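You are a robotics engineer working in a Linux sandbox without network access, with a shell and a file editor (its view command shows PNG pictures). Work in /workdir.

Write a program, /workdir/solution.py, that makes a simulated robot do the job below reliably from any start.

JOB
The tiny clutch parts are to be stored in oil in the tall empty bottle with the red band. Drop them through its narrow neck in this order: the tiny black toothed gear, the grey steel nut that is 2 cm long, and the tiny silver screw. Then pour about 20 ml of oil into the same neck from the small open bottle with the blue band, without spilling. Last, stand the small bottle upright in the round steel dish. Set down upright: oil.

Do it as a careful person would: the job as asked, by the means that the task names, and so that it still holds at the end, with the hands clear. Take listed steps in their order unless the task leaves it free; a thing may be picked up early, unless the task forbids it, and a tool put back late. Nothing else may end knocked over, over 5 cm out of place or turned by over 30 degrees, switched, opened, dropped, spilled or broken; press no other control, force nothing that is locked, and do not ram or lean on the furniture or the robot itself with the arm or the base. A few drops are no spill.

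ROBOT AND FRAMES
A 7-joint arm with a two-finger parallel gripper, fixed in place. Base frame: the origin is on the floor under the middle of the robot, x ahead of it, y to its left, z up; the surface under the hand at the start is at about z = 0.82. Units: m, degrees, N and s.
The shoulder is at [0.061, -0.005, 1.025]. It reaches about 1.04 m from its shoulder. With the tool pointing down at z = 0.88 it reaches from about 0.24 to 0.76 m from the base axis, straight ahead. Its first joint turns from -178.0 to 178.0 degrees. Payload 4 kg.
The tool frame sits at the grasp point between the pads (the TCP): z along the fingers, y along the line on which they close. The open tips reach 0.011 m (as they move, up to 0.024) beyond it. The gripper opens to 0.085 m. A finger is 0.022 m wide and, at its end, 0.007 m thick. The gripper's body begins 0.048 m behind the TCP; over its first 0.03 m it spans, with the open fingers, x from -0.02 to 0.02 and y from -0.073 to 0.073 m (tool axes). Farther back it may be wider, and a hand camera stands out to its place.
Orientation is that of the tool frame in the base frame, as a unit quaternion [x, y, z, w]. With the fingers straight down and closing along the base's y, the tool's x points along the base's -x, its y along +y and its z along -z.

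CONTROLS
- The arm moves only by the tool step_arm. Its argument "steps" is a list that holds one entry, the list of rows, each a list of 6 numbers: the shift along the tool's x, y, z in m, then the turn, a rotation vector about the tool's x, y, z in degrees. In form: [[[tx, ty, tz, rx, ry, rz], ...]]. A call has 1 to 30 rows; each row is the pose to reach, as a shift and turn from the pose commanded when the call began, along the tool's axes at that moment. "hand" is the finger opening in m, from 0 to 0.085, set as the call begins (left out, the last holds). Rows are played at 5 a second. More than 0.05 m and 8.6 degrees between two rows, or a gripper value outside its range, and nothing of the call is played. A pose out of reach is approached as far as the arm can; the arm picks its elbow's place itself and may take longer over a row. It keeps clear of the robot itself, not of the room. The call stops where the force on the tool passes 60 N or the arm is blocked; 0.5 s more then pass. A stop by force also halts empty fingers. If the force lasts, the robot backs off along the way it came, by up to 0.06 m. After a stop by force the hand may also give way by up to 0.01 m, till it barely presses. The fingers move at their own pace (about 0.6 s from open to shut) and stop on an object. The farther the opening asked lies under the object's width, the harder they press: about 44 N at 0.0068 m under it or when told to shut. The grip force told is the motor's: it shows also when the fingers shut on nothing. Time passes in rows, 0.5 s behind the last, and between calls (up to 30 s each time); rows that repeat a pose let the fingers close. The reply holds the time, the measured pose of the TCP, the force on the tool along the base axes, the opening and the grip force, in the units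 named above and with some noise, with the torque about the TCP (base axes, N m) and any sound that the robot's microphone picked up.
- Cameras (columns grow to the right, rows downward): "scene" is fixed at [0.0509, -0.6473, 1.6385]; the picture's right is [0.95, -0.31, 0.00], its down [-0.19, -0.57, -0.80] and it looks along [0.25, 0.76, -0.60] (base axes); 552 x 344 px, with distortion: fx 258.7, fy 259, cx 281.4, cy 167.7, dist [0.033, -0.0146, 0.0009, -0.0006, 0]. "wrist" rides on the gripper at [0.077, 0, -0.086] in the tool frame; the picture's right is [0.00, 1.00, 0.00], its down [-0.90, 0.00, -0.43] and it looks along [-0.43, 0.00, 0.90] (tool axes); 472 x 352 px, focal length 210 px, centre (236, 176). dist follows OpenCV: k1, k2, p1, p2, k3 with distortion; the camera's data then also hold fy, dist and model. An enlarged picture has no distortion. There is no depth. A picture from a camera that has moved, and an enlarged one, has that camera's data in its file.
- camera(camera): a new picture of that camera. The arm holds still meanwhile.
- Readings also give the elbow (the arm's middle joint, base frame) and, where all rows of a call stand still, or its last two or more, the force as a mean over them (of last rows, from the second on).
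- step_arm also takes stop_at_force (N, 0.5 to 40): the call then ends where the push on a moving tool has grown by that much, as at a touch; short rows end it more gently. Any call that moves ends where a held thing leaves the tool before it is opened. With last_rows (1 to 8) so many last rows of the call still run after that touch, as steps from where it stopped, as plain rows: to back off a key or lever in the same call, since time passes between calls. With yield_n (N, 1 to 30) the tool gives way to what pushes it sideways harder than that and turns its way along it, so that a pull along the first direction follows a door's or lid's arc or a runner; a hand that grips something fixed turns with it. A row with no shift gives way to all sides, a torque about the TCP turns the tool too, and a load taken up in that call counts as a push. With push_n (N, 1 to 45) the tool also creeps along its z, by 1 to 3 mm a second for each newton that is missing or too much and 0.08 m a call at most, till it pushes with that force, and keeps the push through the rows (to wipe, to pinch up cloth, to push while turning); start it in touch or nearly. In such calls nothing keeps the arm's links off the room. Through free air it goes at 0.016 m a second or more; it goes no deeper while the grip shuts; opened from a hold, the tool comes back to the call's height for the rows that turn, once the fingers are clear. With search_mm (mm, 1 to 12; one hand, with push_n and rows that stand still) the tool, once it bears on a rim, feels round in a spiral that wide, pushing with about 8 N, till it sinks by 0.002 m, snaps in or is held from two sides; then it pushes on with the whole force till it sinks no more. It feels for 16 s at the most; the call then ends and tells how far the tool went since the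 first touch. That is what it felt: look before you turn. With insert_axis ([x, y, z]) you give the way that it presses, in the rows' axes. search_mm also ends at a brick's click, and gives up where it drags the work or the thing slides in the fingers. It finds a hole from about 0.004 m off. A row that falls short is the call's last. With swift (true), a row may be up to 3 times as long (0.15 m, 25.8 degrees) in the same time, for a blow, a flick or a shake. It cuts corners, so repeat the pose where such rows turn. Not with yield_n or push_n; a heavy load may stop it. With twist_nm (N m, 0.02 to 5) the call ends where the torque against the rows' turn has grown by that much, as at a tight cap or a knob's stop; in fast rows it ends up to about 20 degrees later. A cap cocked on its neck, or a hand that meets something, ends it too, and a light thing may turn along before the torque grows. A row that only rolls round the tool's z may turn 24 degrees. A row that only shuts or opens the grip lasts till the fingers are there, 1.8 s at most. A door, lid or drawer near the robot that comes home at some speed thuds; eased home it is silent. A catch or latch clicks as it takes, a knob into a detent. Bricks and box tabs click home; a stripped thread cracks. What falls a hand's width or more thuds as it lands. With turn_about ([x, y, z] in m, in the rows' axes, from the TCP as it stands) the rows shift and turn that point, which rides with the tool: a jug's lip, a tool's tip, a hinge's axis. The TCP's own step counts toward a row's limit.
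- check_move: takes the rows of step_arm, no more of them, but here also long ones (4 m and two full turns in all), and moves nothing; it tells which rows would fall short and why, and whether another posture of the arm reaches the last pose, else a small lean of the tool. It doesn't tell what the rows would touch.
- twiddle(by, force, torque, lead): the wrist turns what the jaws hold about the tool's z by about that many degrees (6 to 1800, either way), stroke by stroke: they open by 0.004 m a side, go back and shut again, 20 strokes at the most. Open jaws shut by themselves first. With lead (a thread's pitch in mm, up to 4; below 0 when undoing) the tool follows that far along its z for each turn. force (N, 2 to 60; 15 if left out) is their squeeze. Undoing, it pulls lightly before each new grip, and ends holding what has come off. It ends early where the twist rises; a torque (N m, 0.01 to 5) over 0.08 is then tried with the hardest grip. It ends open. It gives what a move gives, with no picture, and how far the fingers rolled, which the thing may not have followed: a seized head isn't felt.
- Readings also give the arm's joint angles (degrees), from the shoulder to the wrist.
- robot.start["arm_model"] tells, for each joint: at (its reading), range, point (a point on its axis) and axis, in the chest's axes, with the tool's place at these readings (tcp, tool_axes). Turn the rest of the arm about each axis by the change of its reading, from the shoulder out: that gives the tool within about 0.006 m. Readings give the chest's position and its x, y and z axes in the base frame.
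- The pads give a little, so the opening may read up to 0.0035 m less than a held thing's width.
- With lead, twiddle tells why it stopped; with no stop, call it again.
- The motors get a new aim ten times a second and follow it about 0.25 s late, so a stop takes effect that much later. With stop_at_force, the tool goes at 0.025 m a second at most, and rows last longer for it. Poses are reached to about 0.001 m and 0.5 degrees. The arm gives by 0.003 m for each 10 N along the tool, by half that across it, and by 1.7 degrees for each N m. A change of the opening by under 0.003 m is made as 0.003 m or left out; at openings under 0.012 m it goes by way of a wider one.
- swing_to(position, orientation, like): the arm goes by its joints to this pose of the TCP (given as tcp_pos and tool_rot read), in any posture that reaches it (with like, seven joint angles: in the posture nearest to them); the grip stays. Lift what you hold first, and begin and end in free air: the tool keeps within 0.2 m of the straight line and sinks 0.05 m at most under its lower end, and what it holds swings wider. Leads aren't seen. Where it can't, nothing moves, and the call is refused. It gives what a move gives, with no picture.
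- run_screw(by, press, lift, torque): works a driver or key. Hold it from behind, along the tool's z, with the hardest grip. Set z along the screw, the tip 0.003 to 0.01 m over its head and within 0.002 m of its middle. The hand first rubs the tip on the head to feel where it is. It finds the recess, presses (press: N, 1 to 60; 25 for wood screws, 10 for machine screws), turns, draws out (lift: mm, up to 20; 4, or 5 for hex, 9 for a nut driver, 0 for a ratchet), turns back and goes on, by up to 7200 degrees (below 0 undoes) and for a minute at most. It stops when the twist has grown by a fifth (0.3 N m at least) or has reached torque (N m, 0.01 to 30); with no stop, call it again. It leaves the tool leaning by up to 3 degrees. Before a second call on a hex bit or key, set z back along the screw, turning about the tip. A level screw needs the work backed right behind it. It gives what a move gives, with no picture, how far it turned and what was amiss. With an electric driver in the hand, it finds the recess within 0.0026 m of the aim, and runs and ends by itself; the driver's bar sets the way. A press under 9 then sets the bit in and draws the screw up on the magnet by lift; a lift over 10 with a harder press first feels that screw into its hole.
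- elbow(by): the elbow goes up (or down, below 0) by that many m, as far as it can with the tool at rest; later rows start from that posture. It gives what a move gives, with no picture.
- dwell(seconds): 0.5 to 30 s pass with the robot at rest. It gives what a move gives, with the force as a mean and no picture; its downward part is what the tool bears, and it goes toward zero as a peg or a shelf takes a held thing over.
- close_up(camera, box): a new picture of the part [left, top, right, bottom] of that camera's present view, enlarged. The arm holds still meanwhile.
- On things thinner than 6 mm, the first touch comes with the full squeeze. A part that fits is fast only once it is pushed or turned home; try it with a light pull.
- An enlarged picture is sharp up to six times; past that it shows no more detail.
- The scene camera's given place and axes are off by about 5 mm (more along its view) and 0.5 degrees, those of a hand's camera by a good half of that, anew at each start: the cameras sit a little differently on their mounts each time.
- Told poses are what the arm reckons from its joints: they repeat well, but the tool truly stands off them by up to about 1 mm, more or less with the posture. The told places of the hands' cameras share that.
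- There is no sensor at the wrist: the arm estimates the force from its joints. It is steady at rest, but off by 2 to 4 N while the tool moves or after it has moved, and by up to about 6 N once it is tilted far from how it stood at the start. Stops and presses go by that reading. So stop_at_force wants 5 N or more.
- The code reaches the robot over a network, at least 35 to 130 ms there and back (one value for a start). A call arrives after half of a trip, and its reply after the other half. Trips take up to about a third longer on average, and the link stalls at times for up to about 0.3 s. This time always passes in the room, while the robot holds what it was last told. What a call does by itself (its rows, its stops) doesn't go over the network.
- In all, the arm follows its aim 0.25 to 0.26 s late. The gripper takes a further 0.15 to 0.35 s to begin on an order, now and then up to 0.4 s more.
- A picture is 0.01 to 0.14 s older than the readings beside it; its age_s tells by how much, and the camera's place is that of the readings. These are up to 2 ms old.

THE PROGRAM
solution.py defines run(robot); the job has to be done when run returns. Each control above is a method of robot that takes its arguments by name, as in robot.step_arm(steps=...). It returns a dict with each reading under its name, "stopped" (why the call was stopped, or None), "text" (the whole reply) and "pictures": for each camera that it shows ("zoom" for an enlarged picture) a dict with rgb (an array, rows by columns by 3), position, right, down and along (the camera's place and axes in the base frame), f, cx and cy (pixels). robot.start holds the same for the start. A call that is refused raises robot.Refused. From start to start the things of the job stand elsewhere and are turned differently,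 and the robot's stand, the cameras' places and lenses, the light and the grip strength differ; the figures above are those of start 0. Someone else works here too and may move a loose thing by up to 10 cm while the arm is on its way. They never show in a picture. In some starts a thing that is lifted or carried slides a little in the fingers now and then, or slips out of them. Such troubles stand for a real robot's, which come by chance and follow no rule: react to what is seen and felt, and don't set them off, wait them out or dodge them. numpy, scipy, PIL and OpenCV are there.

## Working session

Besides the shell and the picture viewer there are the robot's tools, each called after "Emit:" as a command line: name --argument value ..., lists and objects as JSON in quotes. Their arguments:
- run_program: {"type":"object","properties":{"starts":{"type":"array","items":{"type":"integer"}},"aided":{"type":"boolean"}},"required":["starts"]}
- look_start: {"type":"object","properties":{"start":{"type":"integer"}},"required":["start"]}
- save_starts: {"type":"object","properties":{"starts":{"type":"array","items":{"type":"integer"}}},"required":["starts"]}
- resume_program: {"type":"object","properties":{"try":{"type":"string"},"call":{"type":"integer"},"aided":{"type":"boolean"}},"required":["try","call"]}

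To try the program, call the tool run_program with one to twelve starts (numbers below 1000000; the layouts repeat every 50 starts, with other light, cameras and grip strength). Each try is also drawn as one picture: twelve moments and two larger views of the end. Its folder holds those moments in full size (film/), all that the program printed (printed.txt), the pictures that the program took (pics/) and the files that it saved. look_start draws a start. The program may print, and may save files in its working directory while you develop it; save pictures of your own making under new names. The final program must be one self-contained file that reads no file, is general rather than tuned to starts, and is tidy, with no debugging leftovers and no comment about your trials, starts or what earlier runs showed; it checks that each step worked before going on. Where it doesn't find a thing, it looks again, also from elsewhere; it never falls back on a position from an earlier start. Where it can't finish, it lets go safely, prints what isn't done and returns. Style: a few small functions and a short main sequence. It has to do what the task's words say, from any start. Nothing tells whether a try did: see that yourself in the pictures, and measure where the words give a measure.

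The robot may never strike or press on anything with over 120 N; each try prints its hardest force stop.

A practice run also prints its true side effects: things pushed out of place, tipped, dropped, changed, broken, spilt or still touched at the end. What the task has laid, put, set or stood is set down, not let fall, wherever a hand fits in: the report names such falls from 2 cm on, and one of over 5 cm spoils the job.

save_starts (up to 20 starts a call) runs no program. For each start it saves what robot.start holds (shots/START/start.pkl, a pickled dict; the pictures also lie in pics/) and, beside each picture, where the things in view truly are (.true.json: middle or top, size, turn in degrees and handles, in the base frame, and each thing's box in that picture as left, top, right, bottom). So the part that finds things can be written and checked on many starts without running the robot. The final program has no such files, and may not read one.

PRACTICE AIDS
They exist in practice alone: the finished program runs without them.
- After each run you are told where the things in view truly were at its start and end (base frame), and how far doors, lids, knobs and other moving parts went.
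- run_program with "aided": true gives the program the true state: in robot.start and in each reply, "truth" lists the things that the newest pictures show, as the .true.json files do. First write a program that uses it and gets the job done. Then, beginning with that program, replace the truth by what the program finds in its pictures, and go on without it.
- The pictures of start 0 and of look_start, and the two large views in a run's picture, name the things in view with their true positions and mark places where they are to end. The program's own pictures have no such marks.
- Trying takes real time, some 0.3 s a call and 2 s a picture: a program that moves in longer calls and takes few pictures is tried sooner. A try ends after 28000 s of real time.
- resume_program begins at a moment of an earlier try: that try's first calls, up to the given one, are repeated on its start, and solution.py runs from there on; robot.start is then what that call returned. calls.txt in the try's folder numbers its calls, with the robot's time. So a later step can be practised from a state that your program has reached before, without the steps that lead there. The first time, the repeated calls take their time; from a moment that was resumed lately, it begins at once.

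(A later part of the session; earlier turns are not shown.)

View /workdir/m.png

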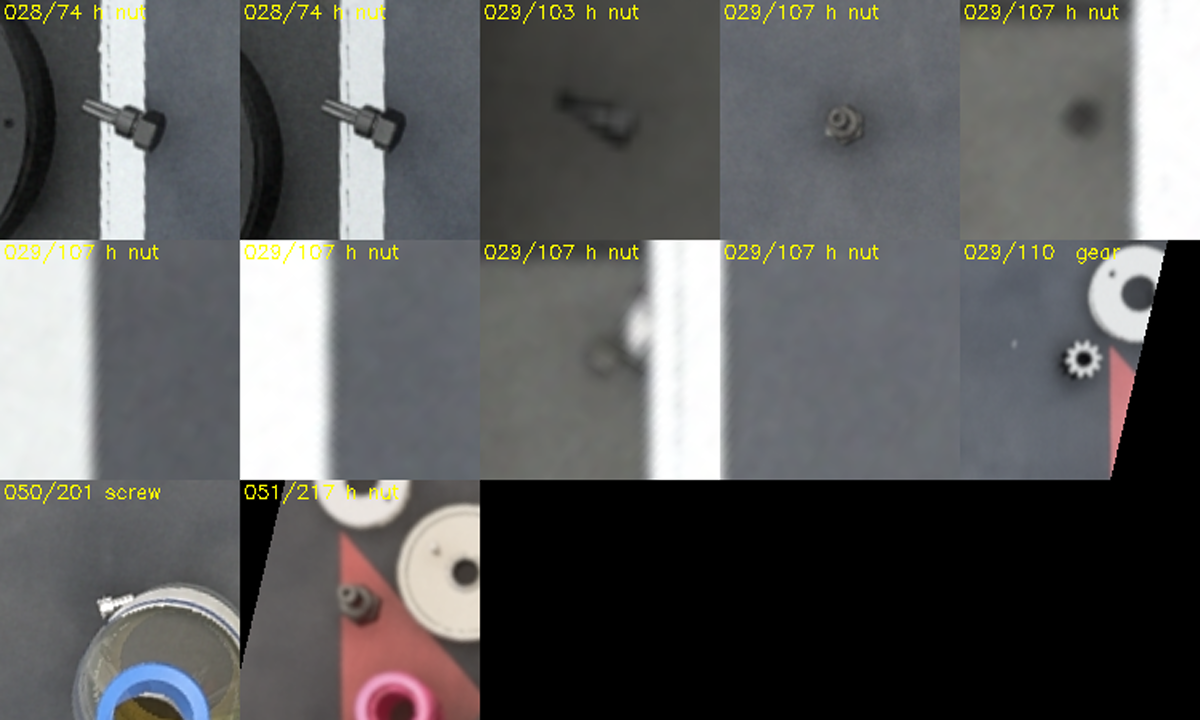

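```bash
cd /workdir && ls && wc -l src/*.py && cat build.py && ls runs | tail -20
```

```text
build.py
coarse.pkl
coarse2.pkl
collect1.py
crops.pkl
dev_base.py
dev_dose.py
dev_fall.py
dev_fall2.py
dev_floor.py
dev_hook.py
dev_inject.py
dev_nut.py
dev_resume.py
dev_screw.py
dev_screw2.py
err.pkl
exp_fall.py
exp_pour.py
exp_screw.py
lean.txt
lean_data.pkl
lib0.py
lib1.py
lsthings.py
m.png
m1.png
m2.png
m_scene0.png
m_scene1.png
m_wrist0.png
m_wrist1.png
mont.py
neck.pkl
pics
runs
shots
sol_final_v1.py
sol_v1_dev.py
solution.py
src
src_old
src_v1
src_v2
src_v3
src_v4
start0
t_badfit.py
t_blue.py
t_blue2.py
t_body.py
t_cal.py
t_cal2.py
t_check.py
t_coarse.py
t_coarse2.py
t_crops.py
t_dose.py
t_dose2.py
t_dose3.py
t_dose4.py
t_fall.py
t_feat.py
t_fit.py
t_fit2.py
t_floor.py
t_floor2.py
t_floor3.py
t_floor4.py
t_foot.py
t_hand.py
t_lean.py
t_lean2.py
t_lean3.py
t_lean4.py
t_lean5.py
t_lean6.py
t_lean7.py
t_lean8.py
t_lean9.py
t_level.py
t_lib.py
t_links.py
t_links2.py
t_mask.py
t_mat.py
t_mc.py
t_neck.py
t_neck2.py
t_neck3.py
t_neck4.py
t_neck5.py
t_norm.py
t_off.py
t_pics.py
t_plan.py
t_pour.sh
t_reach.py
t_res.py
t_ring.py
t_screw.py
t_seg.py
t_show.py
t_slips.py
t_small.py
t_stats.py
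t_stripe.py
t_stripe2.py
t_sum.py
t_track.py
t_vp.py
tools.py
vol.py
   37 src/a_head.py
  206 src/b_arm.py
  132 src/c_view.py
  118 src/d_parts.py
  120 src/e_find.py
  156 src/f_drop.py
  196 src/g_oil.py
   33 src/h_main.py
  998 total
import sys,glob,re
core=''.join(open(f).read() for f in sorted(glob.glob('src/*.py')))
if len(sys.argv)>1 and sys.argv[1]=='final':
    core=''.join(l for l in core.splitlines(True) if not l.rstrip().endswith('#DEV'))
else:
    core+=''.join('\n\n'+open(f).read() for f in sys.argv[1:])+open('dev_hook.py').read()
open('solution.py','w').write(core); compile(core,'solution.py','exec'); print(len(core.splitlines()),'lines')
048_start183
048_start186
048_start190
049_start186
050_start201
050_start205
050_start207
050_start209
050_start210
050_start214
050_start217
050_start224
051_start205
051_start209
051_start210
051_start214
051_start217
051_start224
051_start231
051_start238
```

```bash
cd /workdir && cat src/a_head.py src/b_arm.py src/c_view.py
```

```text
"""Drop the gear, the nut and the screw into the tall bottle, pour oil on them, stand the oil bottle in the dish.

Everything is found with the wrist camera: the vessels by their rings, the parts by their size and look. The oil is
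dosed by tilting on for a set angle after it shows in the small bottle's neck. Units are metres and degrees.
"""
from collections import namedtuple
from itertools import product

import cv2
import numpy as np
from scipy.optimize import least_squares
from scipy.spatial.transform import Rotation as Rot

# the robot
UP = np.array([0.0, 0.0, 1.0])
SHOULDER = np.array([0.06, 0.0, 1.025])
UPPER_ARM, FOREARM, WRIST_TO_TCP, TIP = 0.4208, 0.3143, 0.3095, 0.024
CAMERA_PLACE = np.array([0.0764, 0.0, -0.0866])
CAMERA_TURN = Rot.from_euler("YZ", [-25.53, 90], degrees=True)
FOCAL, FRAME = 209.5, np.array([472, 352])

# the table, the things and how they are handled
TABLE, TABLE_FRONT = 0.82, 0.32
MIDDLE = np.array([0.47, 0.0, TABLE])
SAFE_HEIGHT, CARRY_HEIGHT = TABLE + 0.23, TABLE + 0.25
NECK_TOP, DISH_FLOOR = 0.168, 0.004
LIP_HEIGHT, LIP_RADIUS = 0.088, 0.0075
PART_OPENING, BOTTLE_OPENING, BOTTLE_GRIP_HEIGHT, BOTTLE_PITCH = 0.015, 0.056, 0.027, 40
OIL_ML, ML_PER_DEGREE, DEGREES_TO_LIP = 20, 2.05, 3.2


class Trouble(Exception):
    """A step did not work."""


class Slip(Trouble):
    """What the fingers held has left them."""


# ---------------------------------------------------------------- poses

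class Pose(namedtuple("Pose", "point heading pitch")):
    """The TCP's place, with the fingers pointing along `heading` and `pitch` degrees down, the camera on top."""

    @property
    def turn(self):
        return Rot.from_euler("ZYZ", [self.heading, 90 + self.pitch, 180], degrees=True)

    def shifted(self, by):
        return self._replace(point=self.point + by)

    def at_height(self, z):
        return self._replace(point=np.r_[self.point[:2], z])

    def backed(self, by):
        return self.shifted(self.turn.apply([0, 0, -by]))


def bringing(offset, target, heading, pitch):
    """The pose that brings a point of the tool frame to the target."""
    pose = Pose(np.array(target), heading, pitch)
    return pose.shifted(-pose.turn.apply(offset))


def toward(heading):
    return np.array([np.cos(np.radians(heading)), np.sin(np.radians(heading)), 0.0])


def bearing(point):
    return np.degrees(np.arctan2(point[1] - SHOULDER[1], point[0] - SHOULDER[0]))


def apart(a, b):
    return np.hypot(a[0] - b[0], a[1] - b[1])


def count_near(point, others, radius):
    return sum(apart(point, other) < radius for other in others)


def joints(pose):
    """The joint angles that reach the pose with the elbow up."""
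    wrist = pose.backed(WRIST_TO_TCP).point - SHOULDER
    bend = np.arccos(np.clip((wrist @ wrist - UPPER_ARM ** 2 - FOREARM ** 2) / (2 * UPPER_ARM * FOREARM), -1, 1))
    swing = np.arctan2(wrist[1], wrist[0])
    lean = (np.arctan2(np.hypot(*wrist[:2]), wrist[2])
            - np.arctan2(FOREARM * np.sin(bend), UPPER_ARM + FOREARM * np.cos(bend)))
    hand = (Rot.from_euler("ZY", [swing, lean + bend]).inv() * pose.turn * Rot.from_euler("z", np.pi)).as_euler("ZYZ")
    return np.degrees([swing, lean, 0, bend, -hand[0], hand[1], -hand[2]])


def reachable(*poses):
    for pose in poses:
        angles = joints(pose)
        if (np.abs(angles) > [120, 120, 1, 138, 150, 114, 170]).any() or angles[3] < 14 or angles[5] < 12:
            return False
        if apart(pose.backed(WRIST_TO_TCP).point, SHOULDER) < 0.08:
            return False
    return True


def between(start, goal, count):
    return [Pose(*(a + (b - a) * k / count for a, b in zip(start, goal))) for k in range(1, count + 1)]


def at_reach(pose, reach):
    return pose._replace(point=SHOULDER + reach * toward(bearing(pose.point))).at_height(pose.point[2])


def arc(start, goal):
    """Poses on an arc about the shoulder."""
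    reaches = np.linspace(apart(start.point, SHOULDER), apart(goal.point, SHOULDER), 7)[1:]
    angles = np.linspace(bearing(start.point), bearing(goal.point), 7)[1:]
    return [pose._replace(point=SHOULDER + reach * toward(angle)).at_height(pose.point[2])
            for pose, reach, angle in zip(between(start, goal, 6), reaches, angles)]


def way(start, goal):
    """The arc between two poses, or a wider one where the hand has room to turn."""
    if reachable(*arc(start, goal)):
        return arc(start, goal)
    return [at_reach(start, 0.48), *arc(at_reach(start, 0.48), at_reach(goal, 0.48)), goal]


def lifted(pose, z):
    """The pose raised to z, leaning outward as far as the arm's reach asks."""
    options = [pose.at_height(max(z, pose.point[2]))._replace(pitch=pose.pitch - lean) for lean in (0, 7, 14, 21, 28)]
    return next(filter(reachable, options), options[0]) if pose.pitch > 60 else options[0]


# ---------------------------------------------------------------- room for the hand

def hand_balls(pose, opening):
    """Centres and radii of balls that cover the fingers, the hand and the forearm."""
    y, z = opening / 2, np.interp(opening, [0.016, 0.06, 0.085], [TIP, 0.019, 0.011])
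    half = [(x, y + 0.0035, z - 0.0035, 0.0035) for x in (-0.0075, 0, 0.0075)]
    half += [(x, y + 0.009, z - 0.012, 0.005) for x in (-0.004, 0.004)]
    half += [(0, y + 0.01, z - 0.035, 0.012), (0, 0.042 + y / 3, -0.055, 0.019), (0, 0, -0.09, 0.042),
             (0.08, 0.02, -0.1, 0.026), (-0.038, 0.012, -0.1, 0.025), (0.05, 0.02, -0.16, 0.036),
             (0, 0, -0.16, 0.047), (0, 0, -0.21, 0.05), (0, 0, -0.26, 0.055), (0, 0, -WRIST_TO_TCP, 0.06)]
    balls = np.vstack([half, np.array(half) * [1, -1, 1, 1]])
    swing, lean = np.radians(joints(pose)[:2])
    elbow = SHOULDER + UPPER_ARM * Rot.from_euler("ZY", [swing, lean]).apply(UP)
    forearm = np.linspace(pose.backed(WRIST_TO_TCP).point, elbow, 5)
    return np.vstack([pose.point + pose.turn.apply(balls[:, :3]), forearm]), np.r_[balls[:, 3], [0.06] * 5]


def room(pose, opening, places):
    """The least gap between the arm and the vessels, given as {vessel: place}."""
    centres, radii = hand_balls(pose, opening)
    gaps = [np.hypot(np.maximum(np.hypot(*(centres - place)[:, :2].T) - radius, 0),
                     np.maximum(centres[:, 2] - TABLE - top, 0)) - radii
            for vessel, place in places.items() for radius, top in vessel.outline]
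    return np.min(gaps, initial=1.0)


# ---------------------------------------------------------------- the arm

class Arm:
    """The arm with its gripper and camera, where it has seen the vessels, and how it holds the oil bottle."""

    def __init__(self, robot):
        self.robot, self.reply = robot, robot.start
        self.error, self.places, self.hold, self.firm = np.zeros(6), {}, None, False
        self.part_place, self.misses, self.floor, self.taken_at, self.last_tilt = MIDDLE, [], None, None, None

    @property
    def pose(self):
        point, axes = np.array(self.reply["tcp_pos"]), Rot.from_quat(self.reply["tool_rot"]).as_matrix().T
        heading = np.degrees(np.arctan2(axes[1][1], axes[1][0])) + 90
        heading = (heading - bearing(point) + 180) % 360 - 180 + bearing(point)
        return Pose(point, heading, np.degrees(np.arctan2(-axes[2][2], axes[2] @ toward(heading))))

    @property
    def side(self):
        return 1 if self.pose.heading > bearing(self.pose.point) else -1

    @property
    def holding(self):
        return self.reply["width"] > 0.002 and self.reply["finger_force"] > 5

    def swing(self, pose):
        """Go to the pose by the joints, from high above the bottles, and end with the elbow up."""
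        self.play([lifted(self.pose, CARRY_HEIGHT)])
        self.reply = self.robot.swing_to(position=pose.point.tolist(), orientation=pose.turn.as_quat().tolist(),
                                         like=joints(pose).tolist())

    def play(self, goals, step=0.04, turn=7.0, **options):
        """Go through the goals on straight lines; return the poses that were not reached."""
        if self.holding:
            step, turn = min(step, 0.025), min(turn, 5)
        poses = [self.pose]
        for goal in goals:
            last = poses[-1]
            rows = max(np.linalg.norm(goal.point - last.point) / step,
                       np.hypot(goal.heading - last.heading, goal.pitch - last.pitch) / turn)
            poses += between(last, goal, int(rows) + 1)
        for first in range(1, len(poses), 29):
            part, here = poses[first:first + 29], self.pose.point
            back = Rot.from_quat(self.reply["tool_rot"]).inv()
            rows = [[*back.apply(p.point - here), *(back * p.turn).as_rotvec(degrees=True)] for p in part + part[-1:]]
            self.reply = self.robot.step_arm(steps=[np.array(rows).tolist()], **options)
            if self.reply["stopped"] or np.linalg.norm(self.pose.point - part[-1].point) > 0.005:
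                return poses[first + np.argmin([np.linalg.norm(p.point - self.pose.point) for p in part]):]
        return []

    def go(self, *goals, **options):
        """Move through free air, or with stop_at_force until something is touched."""
        for _ in range(3):
            loaded = self.holding
            goals = self.play(goals, **options)
            if loaded and not self.holding:
                raise Slip("what the fingers held slipped out")
            stop = self.reply["stopped"] or ""
            if not goals or "stop_at_force" in options and "left the tool" not in stop:
                return
            if stop and "left the tool" not in stop:
                break
        raise Trouble("the arm did not get where it was sent")

    def rise(self):
        start, height = self.pose, CARRY_HEIGHT if self.hold else SAFE_HEIGHT
        if start.point[2] < height - 0.01:
            self.go(lifted(start, min(start.point[2] + 0.06, height)), lifted(start, height))

    def travel(self, goal):
        """Go to the goal by a way above the bottles."""
        self.rise()
        if abs(self.reply["joint angles"][2]) > 45 and not self.holding:
            self.swing(lifted(self.pose, CARRY_HEIGHT))
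        above = lifted(goal, CARRY_HEIGHT if self.hold else SAFE_HEIGHT)
        self.go(*way(self.pose, above), lifted(goal, min(goal.point[2] + 0.06, above.point[2])), goal)

    def grip(self, opening):
        self.reply = self.robot.step_arm(steps=[[[0.0] * 6] * 5], hand=opening)

    def look(self, point, zoom):
        """An enlarged picture about the point."""
        local = CAMERA_TURN.inv().apply(self.pose.turn.inv().apply(point - self.pose.point) - CAMERA_PLACE)
        size = np.ceil(FRAME / zoom)
        corner = np.clip(np.round(FRAME / 2 + FOCAL * local[:2] / local[2] - size / 2), 0, FRAME - size)
        reply = self.robot.close_up(camera="wrist", box=np.r_[corner, corner + size].astype(int).tolist())
        return View(reply["pictures"]["zoom"], self.pose.point, self.error)


# ---------------------------------------------------------------- pictures

class View:
    """A wrist picture with its camera's pose, corrected by the error of the camera's mount."""

    def __init__(self, picture, tcp, error):
        self.picture, self.tcp = picture, np.array(tcp)
        self.rgb = picture["rgb"].astype(np.float32)
        told = Rot.from_matrix(np.column_stack([picture["right"], picture["down"], picture["along"]]))
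        self.tool = told * CAMERA_TURN.inv()
        self.origin = self.tcp + self.tool.apply(CAMERA_PLACE + error[:3])
        self.axes = (told * Rot.from_rotvec(error[3:])).as_matrix()
        self.f, self.middle = picture["f"], np.array([picture["cx"], picture["cy"]]) - 0.5

    def pixels(self, points):
        local = (points - self.origin) @ self.axes
        return self.middle + self.f * local[..., :2] / np.maximum(local[..., 2:], 1e-6)

    def points(self, pixels, on, normal=UP):
        """Where the rays through the pixels meet the plane that holds the point `on`."""
        rays = np.insert((pixels - self.middle) / self.f, 2, 1.0, axis=-1) @ self.axes.T
        return self.origin + rays * (((on - self.origin) @ normal) / (rays @ normal))[..., None]

    def sample(self, image, points):
        """The image's values at a grid of points in the room; NaN outside the picture."""
        return cv2.remap(image, self.pixels(points).astype(np.float32), None, cv2.INTER_LINEAR,
                         borderValue=(np.nan,) * 3)

    def plan(self, height, step):
        """A level grid of points at this height above the table that covers the picture."""
        corners = self.points(FRAME * np.array([[0, 0], [0, 1], [1, 0], [1, 1]]), (TABLE + height) * UP)
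        x, y = (np.arange(low, high, step) for low, high in zip(corners.min(0)[:2], corners.max(0)[:2]))
        return np.stack(np.meshgrid(x, y, [TABLE + height], indexing="ij"), -1)[:, :, 0]


def patch(centre, reach, turn=Rot.identity()):
    """A square grid of points, a millimetre apart."""
    n = np.arange(-reach, reach, 0.001)
    return centre + np.stack(np.meshgrid(n, n, [0.0]), -1)[:, :, 0] @ turn.as_matrix().T


def circle(centre, radii, turn=Rot.identity(), degrees=np.arange(0, 360, 4)):
    """Points on spokes, by angle and radius."""
    spokes = turn.apply([toward(angle) for angle in degrees])
    return centre + spokes[:, None] * np.reshape(radii, (-1, 1))


def redness(rgb):
    return (rgb[..., 0] - rgb[..., 1:].max(-1)) / 220


def blueness(rgb):
    return (rgb[..., 2] - rgb[..., 0]) / 220


def edginess(rgb):
    slope = np.hypot(*np.gradient(np.log(cv2.GaussianBlur(rgb, (0, 0), 0.8) + 30), axis=(0, 1)))
    return np.minimum(10 * slope.max(-1), 0.4)


# ---------------------------------------------------------------- the vessels, each known by a ring

# how the ring shows, its measures, the zoom to see it with, and the vessel's outline as (radius, height) steps
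Vessel = namedtuple("Vessel", "name mark radius width top thickness zoom outline")
TALL = Vessel("tall bottle", redness, 0.01491, 0.003, 0.1525, 0.0012, 3.5,
              ((0.034, 0.115), (0.026, 0.135), (0.015, NECK_TOP)))
OIL = Vessel("oil bottle", blueness, 0.01107, 0.0034, 0.0717, 0.0004, 3.5, ((0.019, 0.06), (0.011, LIP_HEIGHT)))
DISH = Vessel("dish", edginess, 0.059, 0.003, 0.025, 0.0, 2, ((0.058, 0.025),))
# the rings that give each vessel away from afar
CUES = {TALL: (TALL._replace(mark=edginess, radius=0.0355, top=0.112), TALL), OIL: (OIL,), DISH: (DISH,)}


def ring_guesses(view, vessel, grid, least):
    """The points of a millimetre grid about which the vessel's ring shows in most sectors, the best first."""
    image, r = np.nan_to_num(view.sample(vessel.mark(view.rgb), grid)).clip(0.05, 1), vessel.radius
    n = np.arange(-round(1000 * r) - 4, round(1000 * r) + 5) / 1000
    radius, sector = np.hypot(*np.meshgrid(n, n)), np.floor(np.arctan2(*np.meshgrid(n, n)) * 6 / np.pi) % 12
    bands = [(r - vessel.width, r), (0.001, r - 0.005), (r + 0.001, r + 0.004)]
    score = 0
    for k in range(12):
        masks = [(sector == k) & (radius > inner) & (radius < outer) for inner, outer in bands]
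        ring, *beside = (cv2.filter2D(image, -1, mask / mask.sum()) for mask in masks)
        score += np.clip((ring - np.max(beside, 0)) / 0.12, -1, 1) / 12
    score += 0.01 * cv2.blur(score, (5, 5))
    peaks = (score == cv2.dilate(score, np.ones((21, 21)))) & (score > least)
    view.scores = np.sort(score[peaks])[::-1]  #DEV
    return list(grid[peaks][np.argsort(-score[peaks])])


def outer_edge(view, image, centre, radius, span, turn):
    """Pixels at which the image falls most steeply on spokes that cross a circle."""
    spokes = circle(centre, radius + np.linspace(-span, span, 61), turn)
    profile = cv2.GaussianBlur(view.sample(image, spokes), (7, 1), 1.2)
    fall = np.nan_to_num(profile[:, :-6] - profile[:, 6:])
    weight = np.maximum(fall - 0.6 * fall.max(1, keepdims=True), 0)
    weight[np.abs(np.arange(fall.shape[1]) - fall.argmax(1)[:, None]) > 5] = 0
    good = fall.max(1) > 0.07
    return view.pixels((spokes[good, 3:-3] * weight[good, :, None]).sum(1) / weight[good].sum(1)[:, None])


def ring_misfit(view, edge, centre, vessel, axis=UP):
    """How far the edge pixels lie outside the outline of the ring whose top is at `centre`, in mm."""
    faces = (centre, centre - vessel.thickness * axis)
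    reach = [np.linalg.norm(view.points(edge, face, axis) - face, axis=1) for face in faces]
    return 1000 * (np.minimum(*reach) - vessel.radius)


def fit_ring(view, vessel, centre, turn=Rot.identity()):
    """The middle of the ring that is seen near `centre`, first sought in its plane, and the edge pixels on it."""
    def misfit(shift, axes):
        return ring_misfit(view, edge, centre + axes @ shift, vessel, turn.apply(UP))

    for span, scale, freedom in ((0.003, 0.5, 2), (0.002, 0.15, 3), (0.0015, 0.07, 3)):
        edge = outer_edge(view, vessel.mark(view.rgb), centre, vessel.radius, span, turn)
        if len(edge) < 30:
            return centre, ()
        axes = turn.as_matrix()[:, :freedom]
        fit = least_squares(misfit, np.zeros(freedom), loss="cauchy", f_scale=scale, x_scale=0.001, args=(axes,))
        centre = centre + axes @ fit.x
    return centre, edge[np.abs(fit.fun) < 0.3]


def mount_error(sightings, place):
    """The error of the camera's mount that best explains sightings of the tall bottle, and the misfit left."""
    def misfits(x):
        top = np.r_[x[6:], TABLE + TALL.top]
        return np.concatenate([ring_misfit(View(view.picture, view.tcp, x[:6]), edge, top, TALL)
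                               for view, edge in sightings] + [x[:3] / 0.003, x[3:6] / 0.005])
    fit = least_squares(misfits, np.r_[np.zeros(6), place[:2]], x_scale=0.001)
    return fit.x[:6], np.sqrt(np.mean(fit.fun ** 2))
```

```bash
cd /workdir && cat src/d_parts.py src/e_find.py
```

```text
# ---------------------------------------------------------------- the small parts

Blob = namedtuple("Blob", "point length width heading shade teeth hole stripes")
Part = namedtuple("Part", "name lengths grips")
Grip = namedtuple("Grip", "point heading height cost")


def disc(size):
    return cv2.getStructuringElement(cv2.MORPH_ELLIPSE, (2 * round(size / 2) + 1,) * 2)


def things_mask(view, step):
    """A plan of the table: its grid, its brightness over the mat's, and where something lies on it."""
    grid = view.plan(0.003, step)
    grey = view.sample(cv2.GaussianBlur(view.rgb[..., 1:].mean(-1), (0, 0), 0.8), grid)
    seen = np.isfinite(grey)
    grey = np.where(seen, grey / np.nanmedian(grey), 1).astype(np.float32)
    pixel = np.linalg.norm(view.origin - grid[seen].mean(0)) / view.f
    slope = np.hypot(*np.gradient(grey)) * pixel / step
    edges = (slope > max(0.03, 100 * pixel, 4 * np.median(slope[seen]))) | ~seen
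    edges = cv2.morphologyEx(edges.astype(np.uint8), cv2.MORPH_CLOSE, disc(0.001 / step))
    _, labels, stats, _ = cv2.connectedComponentsWithStats(1 - edges, connectivity=4)
    mat = (stats[:, cv2.CC_STAT_AREA] * step ** 2 > 0.012 ** 2) & (np.arange(len(stats)) > 0)
    mat &= np.abs(np.bincount(labels.ravel(), grey.ravel()) / stats[:, cv2.CC_STAT_AREA] - 1) < 0.45
    mask = cv2.erode((~mat[labels]).astype(np.uint8), disc(3 * pixel / step))
    return grid, grey, cv2.morphologyEx(mask, cv2.MORPH_OPEN, disc(0.0018 / step))


def toothiness(view, point):
    """The share of the contrast on a small circle near the point that comes from ten teeth."""
    shares, grey = [], view.rgb.mean(-1)
    for shift in product(np.arange(-0.0012, 0.0013, 0.0003), np.arange(-0.0012, 0.0013, 0.0003), [0.005]):
        power = np.abs(np.fft.rfft(view.sample(grey, circle(point + shift, [0.0034, 0.0038])).mean(1))[1:]) ** 2
        shares.append(power[9] / (power.sum() + 1))
    return max(shares)


def stripes(view, point):
    """The share of the contrast near the point that runs one way only, with twice that way's heading as its angle."""
    grey = cv2.GaussianBlur(view.rgb.mean(-1), (0, 0), 1)
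    along_y, along_x = np.gradient(np.log(view.sample(grey, point + patch(0, 0.011) / 4) + 20))
    slopes = np.nan_to_num(along_x + 1j * along_y) ** 2
    return slopes.sum() / (np.abs(slopes).sum() + 1e-9)


def blobs(view, step, lengths, places):
    """The small things of such lengths that lie on the table outside the vessels, each heading to its thinner end."""
    grid, grey, mask = things_mask(view, step)
    for vessel, place in places.items():
        mask[np.linalg.norm((grid - place)[..., :2], axis=-1) < vessel.outline[0][0]] = 0
    _, labels, stats, _ = cv2.connectedComponentsWithStats(mask)
    areas = stats[:, cv2.CC_STAT_AREA] * step ** 2
    for label in np.flatnonzero((areas > 0.0038 ** 2) & (areas < 0.018 ** 2)):
        points, shades = grid[labels == label], grey[labels == label]
        point = points.mean(0)
        axes = np.linalg.svd(points[:, :2] - point[:2], full_matrices=False)[2]
        spread = (points - point)[:, :2] @ axes.T
        length, width = np.ptp(spread, axis=0)
        heading = np.degrees(np.arctan2(*axes[0, ::-1])) + 180 * (spread[:, 0].max() < length / 2)
        if label and lengths[0] < length < lengths[1] and width < 0.016:
            radius = np.linalg.norm(points - point, axis=1)
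            hole = np.percentile(shades[radius < 0.0022], 80) / np.percentile(shades, 80)
            yield Blob(np.r_[point[:2], TABLE], length, width, heading, np.percentile(shades, 70),
                       toothiness(view, point), hole, stripes(view, point))


def clearance(view, points, step=0.0003):
    """How far the view shows the points to be from the things on the table; below zero where they may touch."""
    grid, _, mask = things_mask(view, step)
    gap = step * (cv2.distanceTransform(1 - mask, cv2.DIST_L2, 5) - cv2.distanceTransform(mask, cv2.DIST_L2, 5))
    cells = (view.points(view.pixels(points), grid[0, 0]) - grid[0, 0])[..., :2] / step
    cells = np.clip(cells.round(), 0, np.array(gap.shape) - 1).astype(int)
    return gap[cells[..., 0], cells[..., 1]]


def cover(view, points):
    """How much of the picture about each point is not of the mat's tint, from 0 to 1: it shows dull, tall things."""
    tint = cv2.GaussianBlur(np.log((view.rgb[..., 2] + 10) / (view.rgb[..., 1] + 10)), (0, 0), 2)
    other = cv2.GaussianBlur((np.abs(tint - np.median(tint)) > 0.05).astype(np.float32), (0, 0), 10)
    return cv2.remap(other, view.pixels(points).astype(np.float32), None, cv2.INTER_LINEAR, None, cv2.BORDER_REPLICATE)


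def grips(blob, height, turns=range(0, 360, 5), back=0.0, skew_cost=0.0):
    """Ways to pinch a blob `back` behind its middle, with the finger tips at this height above the table."""
    point = blob.point - back * toward(blob.heading)
    return [Grip(point, blob.heading + turn, height, skew_cost * abs(toward(turn)[1])) for turn in turns]


def gear_grips(blob):
    """The grips for the gear lying flat, or on its teeth: then best by its faces. None for any other thing."""
    if blob.width > 0.0075 and blob.length < 0.0115 and blob.teeth > 0.4:
        return grips(blob, 0.003)
    if blob.width > 0.005 and blob.length < 0.014 and abs(blob.stripes) > 0.95:
        return grips(blob._replace(heading=np.angle(blob.stripes, deg=True) / 2), 0.001, skew_cost=0.012)


def nut_grips(blob):
    """The grips for the nut standing, or lying: then by its thick end, which is to go through the neck first."""
    plain = blob.teeth < 0.3 and blob.hole > 0.7 and abs(blob.stripes) < 0.5
    if blob.length < 0.0135 and blob.width > 0.0085 and plain and blob.shade > 0.9:
        return grips(blob, 0.0055)
    if 0.018 < blob.length and 0.008 < blob.width < 0.0135 and blob.shade < 1.5 and abs(blob.stripes) < 0.85:
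        return grips(blob, 0.001, (0, 180), back=0.0035)


def screw_grips(blob):
    """The grips for the screw lying, best square to its sides, or standing on its head."""
    if 0.0075 < blob.length < 0.011 and 0.0045 < blob.width < 0.0072 and blob.shade > 1.15:
        return grips(blob, -0.0008, range(0, 360, 15), skew_cost=0.012)
    if blob.length < 0.0065 and blob.width > 0.0045 and blob.shade > 1.5:
        return grips(blob, -0.0008)


GEAR = Part("gear", (0.007, 0.018), gear_grips)
NUT = Part("nut", (0.008, 0.028), nut_grips)
SCREW = Part("screw", (0.0045, 0.014), screw_grips)


# ---------------------------------------------------------------- finding things

def viewpoint(arm, point, height=0.32):
    """A pose that shows the point from above, or past both bottles while one is carried; None if out of reach."""
    if arm.hold:
        options = [Pose(point - 0.2 * toward(heading), heading, BOTTLE_PITCH).at_height(CARRY_HEIGHT)
                   for heading in bearing(point) + arm.side * np.arange(85, -86, -17)
                   if apart(point - 0.1 * toward(heading), arm.places[TALL]) > 0.085]
    else:
        options = [bringing(CAMERA_PLACE, np.r_[point[:2], TABLE + height], bearing(point), pitch)
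                   for pitch in (90, 80, 70, 60)]
    return next(filter(reachable, options), None)


def search(arm, near, spacing, height, guesses):
    """Look over the table outward from `near`, and bring the camera to each place that `guesses` names."""
    tiles = [near + spacing * np.array([i, j, 0]) for i, j in product(range(-8, 9), repeat=2)]
    tiles = [tile for tile in tiles if 0.27 < tile[0] < 0.82 and abs(tile[1]) < 0.62]
    tried = []
    for tile in sorted(tiles, key=lambda tile: apart(tile, near)):
        if viewpoint(arm, tile, height):
            arm.travel(viewpoint(arm, tile, height))
            for guess in guesses(tile):
                guess = np.r_[guess[:2], TABLE]
                if guess[0] > 0.23 and viewpoint(arm, guess) and count_near(guess, tried, 0.008) < 2:
                    tried.append(guess)
                    arm.travel(viewpoint(arm, guess))
                    yield guess


def sight(arm, vessel, near):
    """Look at the vessel and note its place; return the view and its ring's edge, or None if it is not there."""
    top = near + vessel.top * UP
    for closer in (1, 1.7):
        view = arm.look(top, closer * vessel.zoom)
        for guess in ring_guesses(view, vessel, patch(top, vessel.radius + 0.025), 0.55 if vessel is DISH else 0.3)[:1]:
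            centre, edge = (guess, ()) if vessel is DISH else fit_ring(view, vessel, guess)
            if vessel is DISH or len(edge) >= 30 and abs(centre[2] - top[2]) < 0.015:
                arm.places[vessel] = view.points(view.pixels(centre), top) - vessel.top * UP
                say("  sight", vessel.name, closer, view.scores, len(edge), miss(vessel.name, arm.places[vessel]), round(1000 * (centre - top)[2], 1))  #DEV
                return view, edge
    say("  no sight", vessel.name, view.scores)  #DEV


def find_vessel(arm, vessel):
    """Look for the vessel where it last stood, then all over the table; return its place."""
    def guesses(tile):
        view = arm.look(tile, 1.8)
        for cue in CUES[vessel]:
            yield from ring_guesses(view, cue, view.plan(cue.top, 0.001), least)[:2]

    near = arm.places.get(vessel, MIDDLE)
    if vessel in arm.places and viewpoint(arm, near):
        arm.travel(viewpoint(arm, near))
        if sight(arm, vessel, near):
            return arm.places[vessel]
    for height, least in ((0.48, 0.55), (0.38, 0.3)):
        for guess in search(arm, near, 0.2, height, guesses):
            if sight(arm, vessel, guess):
                return arm.places[vessel]
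    raise Trouble(f"the {vessel.name} was not found")


def check_neighbours(arm, point):
    """Look again for the vessels that may have been moved into the hand's way at this point."""
    for vessel in (TALL, DISH, OIL):
        if 0 < apart(arm.places[vessel], point) < 0.25:
            find_vessel(arm, vessel)


def find_part(arm, part, near, skip):
    """The blob of the part, or None; the places in `skip` have been tried in vain."""
    def guesses(tile):
        points = [blob.point for blob in blobs(arm.look(tile, 2.5), 0.0004, part.lengths, arm.places)]
        return sorted(points, key=lambda point: apart(point, near))

    for guess in search(arm, near, 0.13, 0.32, guesses):
        if apart(guess, arm.places[TALL]) < 0.05 and (outside := viewpoint(arm, 2 * guess - arm.places[TALL])):
            arm.travel(outside)
        for blob in blobs(arm.look(guess, 6), 0.0002, part.lengths, arm.places):
            say("  blob", part.name, blob.point[:2], *(round(1000 * v, 1) for v in blob[1:3]), np.abs(blob[4:8]).round(2), bool(part.grips(blob)), nearest(blob.point))  #DEV
            if part.grips(blob) and apart(blob.point, guess) < 0.008 and count_near(blob.point, skip, 0.004) < 4:
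                return blob


def bottle_floor(arm):
    """The tall bottle's floor seen through its neck: its log brightness on a millimetre grid."""
    place = find_vessel(arm, TALL)
    pose = bringing(CAMERA_PLACE + arm.error[:3], place + 0.22 * UP, bearing(place), 90)
    if reachable(pose):
        arm.go(pose, step=0.02)
    view, grid = arm.look(place, 4), patch(place + 0.006 * UP, 0.029)
    shade = np.log(view.sample(cv2.GaussianBlur(view.rgb.mean(-1), (0, 0), 1.5), grid) + 10)
    shade[np.linalg.norm((grid - place)[..., :2], axis=-1) > 0.028] = np.nan
    return np.nan_to_num(shade - np.nanmedian(shade))


def calibrate(arm):
    """Find how the camera sits on its mount, from the tall bottle's band seen from six sides."""
    place, sightings = find_vessel(arm, TALL), []
    for turn, back in ((0, 0), (80, 0), (80, 0.07), (0, 0.07), (-80, 0.07), (-80, 0)):
        heading, height = bearing(place) + turn, 0.24 if turn else 0.33
        arm.go(lifted(Pose(place - back * toward(heading), heading, 90), TABLE + height))
        sightings.append(sight(arm, TALL, place))
    sightings = [sighting for sighting in sightings if sighting]
    error, misfit = mount_error(sightings, place)
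    say("calibration", 1000 * error, misfit, len(sightings))  #DEV
    if len(sightings) < 5 or misfit > 0.3:
        raise Trouble("the views of the tall bottle do not agree")
    arm.error = error


def survey(arm):
    arm.swing(viewpoint(arm, MIDDLE, 0.48))
    calibrate(arm)
    arm.floor = bottle_floor(arm)
    for vessel in (OIL, DISH):
        find_vessel(arm, vessel)
```

```bash
cd /workdir && cat src/f_drop.py
```

```text
# ---------------------------------------------------------------- dropping the parts

# points on the outline of the opened fingers and of the links above them, in the tool frame
FINGERS = np.array([(x * wide, side * (PART_OPENING / 2 + thick), TIP - up)
                    for wide, thick, up in ((0.011, 0.0035, 0), (0.011, 0.007, 0), (0.009, 0.012, 0.0045),
                                            (0.009, 0.017, 0.021))
                    for x in np.linspace(-1, 1, 9) for side in (-1, 1)])
LINKS = np.array([(x * wide, side * out, TIP - up)
                  for wide, out, up in ((0.011, 0.025, 0.02), (0.014, 0.038, 0.048), (0.02, 0.015, 0.048))
                  for x in (-1, 0, 1) for side in (-1, 1)])


def pinch(arm, grip, lean, shift):
    """A leaning pose with the grip's point `shift` off the finger tips' middle, that spot, and the pose's cost."""
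    outward, spot = bearing(grip.point), np.array([shift, 0, TIP])
    turn = (grip.heading - outward + 180) % 360 - 180
    pose = bringing(spot, grip.point, outward + turn, 90 + lean)
    raised = TABLE - (pose.point + pose.turn.apply(FINGERS))[:, 2].min()
    missed = sum((toward(pose.heading) @ toward(heading)) ** 6
                 for point, heading in arm.misses if apart(point, grip.point) < 0.012)
    cost = grip.cost + 0.15 * abs(shift) + 2 * raised + 1e-5 * abs(turn) + 1e-4 * abs(lean) + 0.004 * missed
    return pose.shifted((raised + grip.height) * UP), spot, cost


def plan_pinch(arm, part, blob, views):
    """The pose that pinches the part clear of its neighbours, and the part's place in the tool frame."""
    choices = product(part.grips(blob), (0, 3, -3, 7, -7, 14, -14, 21, -21), np.linspace(-0.006, 0.006, 7))
    poses, spots, costs = zip(*(pinch(arm, *choice) for choice in choices))
    fingers, links = (np.array([p.point + p.turn.apply(outline) for p in poses]) for outline in (FINGERS, LINKS))
    gaps = np.max([clearance(view, fingers) for view in views], axis=0).min(1)
    if np.mean(gaps > 0.003) > 0.1:
        costs += 0.02 * np.min([cover(view, links) for view in views], axis=0).max(1)
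    say("  open share", float(np.mean(gaps > 0.003)), float(gaps.max()))  #DEV
    for k in np.argsort(costs - np.minimum(gaps, 0.003)):
        path = [poses[k].shifted(up * UP) for up in (0, 0.03, 0.06)]
        if gaps[k] > -0.001 and reachable(*path) and min(room(p, PART_OPENING, arm.places) for p in path) > 0.008:
            say("  pinch", path[0].heading, path[0].pitch, spots[k][0], float(gaps[k]), room(path[0], PART_OPENING, arm.places))  #DEV
            return poses[k], spots[k]
    raise Trouble(f"there is no room to take the {part.name}")


def views_of(arm, point):
    """Pictures of a point from above and from both sides."""
    for aside in (0, 0.11, -0.11):
        pose = viewpoint(arm, point + aside * toward(bearing(point) + 90))
        if pose:
            arm.travel(pose)
            yield arm.look(point, 5)


def pick(arm, part, blob):
    """Take the part up; return its place in the tool frame, allowing for a thin one to creep along the pads."""
    check_neighbours(arm, blob.point)
    pose, spot = plan_pinch(arm, part, blob, list(views_of(arm, blob.point)))
    arm.grip(PART_OPENING)
    arm.travel(pose.shifted(0.06 * UP))
    arm.go(pose, step=0.003, stop_at_force=7)
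    say("  down", 1000 * (arm.pose.point - pose.point)[2], arm.reply["wrist_force"])  #DEV
    if arm.pose.point[2] < pose.point[2] + 0.0035:
        arm.grip(0.0)
    say("  gripped", part.name, arm.reply["width"], arm.reply["finger_force"], 1000 * (arm.pose.point - pose.point), arm.reply["wrist_force"])  #DEV
    if not arm.holding or arm.reply["width"] > 0.012:
        arm.misses.append((blob.point, pose.heading))
        arm.grip(PART_OPENING)
        raise Trouble(f"the {part.name} was not caught")
    arm.taken_at = pose
    arm.go(pose.shifted(0.035 * UP), step=0.01)
    return spot * [0.3 if arm.reply["width"] < 0.006 else 1, 1, 1]


def drop(arm, spot):
    """Let the held part fall into the tall bottle's neck, and feel that it does not lie on the rim."""
    def over_neck(height):
        return bringing(spot, arm.places[TALL] + (NECK_TOP + height) * UP, bearing(arm.places[TALL]), 90)

    for _ in range(5):
        arm.travel(over_neck(0.05))
        aim = arm.places[TALL]
        if not sight(arm, TALL, aim):
            find_vessel(arm, TALL)
        elif apart(aim, arm.places[TALL]) < 0.004:
            arm.go(over_neck(0.016), step=0.01)
            arm.go(over_neck(0.004), step=0.003, stop_at_force=6)
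            arm.look(arm.pose.point - TIP * UP, 4)  #DEV
            say("  drop", arm.reply["width"], inhand(arm))  #DEV
            arm.grip(PART_OPENING)
            arm.grip(0.0)
            if not arm.holding:
                return
            say("  trouble: on the rim", arm.reply["width"])  #DEV
            spot = spot - [np.copysign(0.0045, spot[0]), 0, 0]
    raise Trouble("the part does not go through the tall bottle's neck")


def has_landed(arm):
    """Whether the tall bottle's floor shows something that was not there at the last look."""
    before, arm.floor = arm.floor, bottle_floor(arm)
    change = np.maximum(arm.floor - cv2.dilate(before, None), cv2.erode(before, None) - arm.floor)
    say("  floor", float(cv2.blur(change.clip(0, 0.15), (4, 4)).max()))  #DEV
    return cv2.blur(change.clip(0, 0.15), (4, 4)).max() > 0.065


def shove(arm, point):
    """If a part lies at the tall bottle's foot, push it into the open with the bottle, and put the bottle back."""
    place = arm.places[TALL]
    push = 0.07 * (point - place) / apart(point, place)
    gaps = [apart(place + push, arm.places[vessel]) - vessel.outline[0][0] for vessel in (OIL, DISH)]
    if apart(point, place) < 0.09 and min(gaps) > 0.05 and (place + 1.5 * push)[0] > TABLE_FRONT:
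        pose = Pose(place + (NECK_TOP + 0.01) * UP, bearing(place), 90)
        arm.rise()
        arm.grip(BOTTLE_OPENING)
        arm.travel(pose)
        arm.grip(0.0)
        say("  shove", push, arm.reply["width"], arm.reply["finger_force"])  #DEV
        raised = pose.shifted(0.0015 * UP)
        arm.play([raised, raised.shifted(push)], step=0.005, stop_at_force=8)
        arm.look(place + 1.5 * push, 2)  #DEV
        arm.play([raised, pose], step=0.005)
        arm.grip(BOTTLE_OPENING)


def bring_over_neck(arm, part, blob):
    """Take the part and drop it; return whether it fell over the neck, be it by a slip."""
    try:
        drop(arm, pick(arm, part, blob))
        return True
    except Slip as trouble:  #DEV
        say("  trouble", trouble)  #DEV
        return apart(arm.pose.point, arm.places[TALL]) < 0.02  #DEV
    except Slip:
        return apart(arm.pose.point, arm.places[TALL]) < 0.02
    except Trouble:
        say("  trouble", __import__("sys").exc_info()[1])  #DEV
        if arm.holding:
            raise
        shove(arm, blob.point)
        return False


def store_part(arm, part):
    """Drop the part through the neck, and again until it shows in the bottle or lies nowhere on the table."""
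    near, fell_over_neck, tried = arm.part_place, False, []
    while len(tried) < 10 and (blob := find_part(arm, part, near, tried)):
        tried.append(blob.point)
        arm.part_place = tried[0]
        if bring_over_neck(arm, part, blob):
            fell_over_neck = True
            if has_landed(arm):
                return
        near = np.r_[arm.pose.point[:2], TABLE]
    if not fell_over_neck:
        arm.part_place = arm.part_place + [0.03, 0.065, 0]  # the next search looks from other places
        raise Trouble(f"the {part.name} was not {'caught' if tried else 'found'}")
    print(f"The {part.name} fell over the neck, but is not seen in the bottle.")
```

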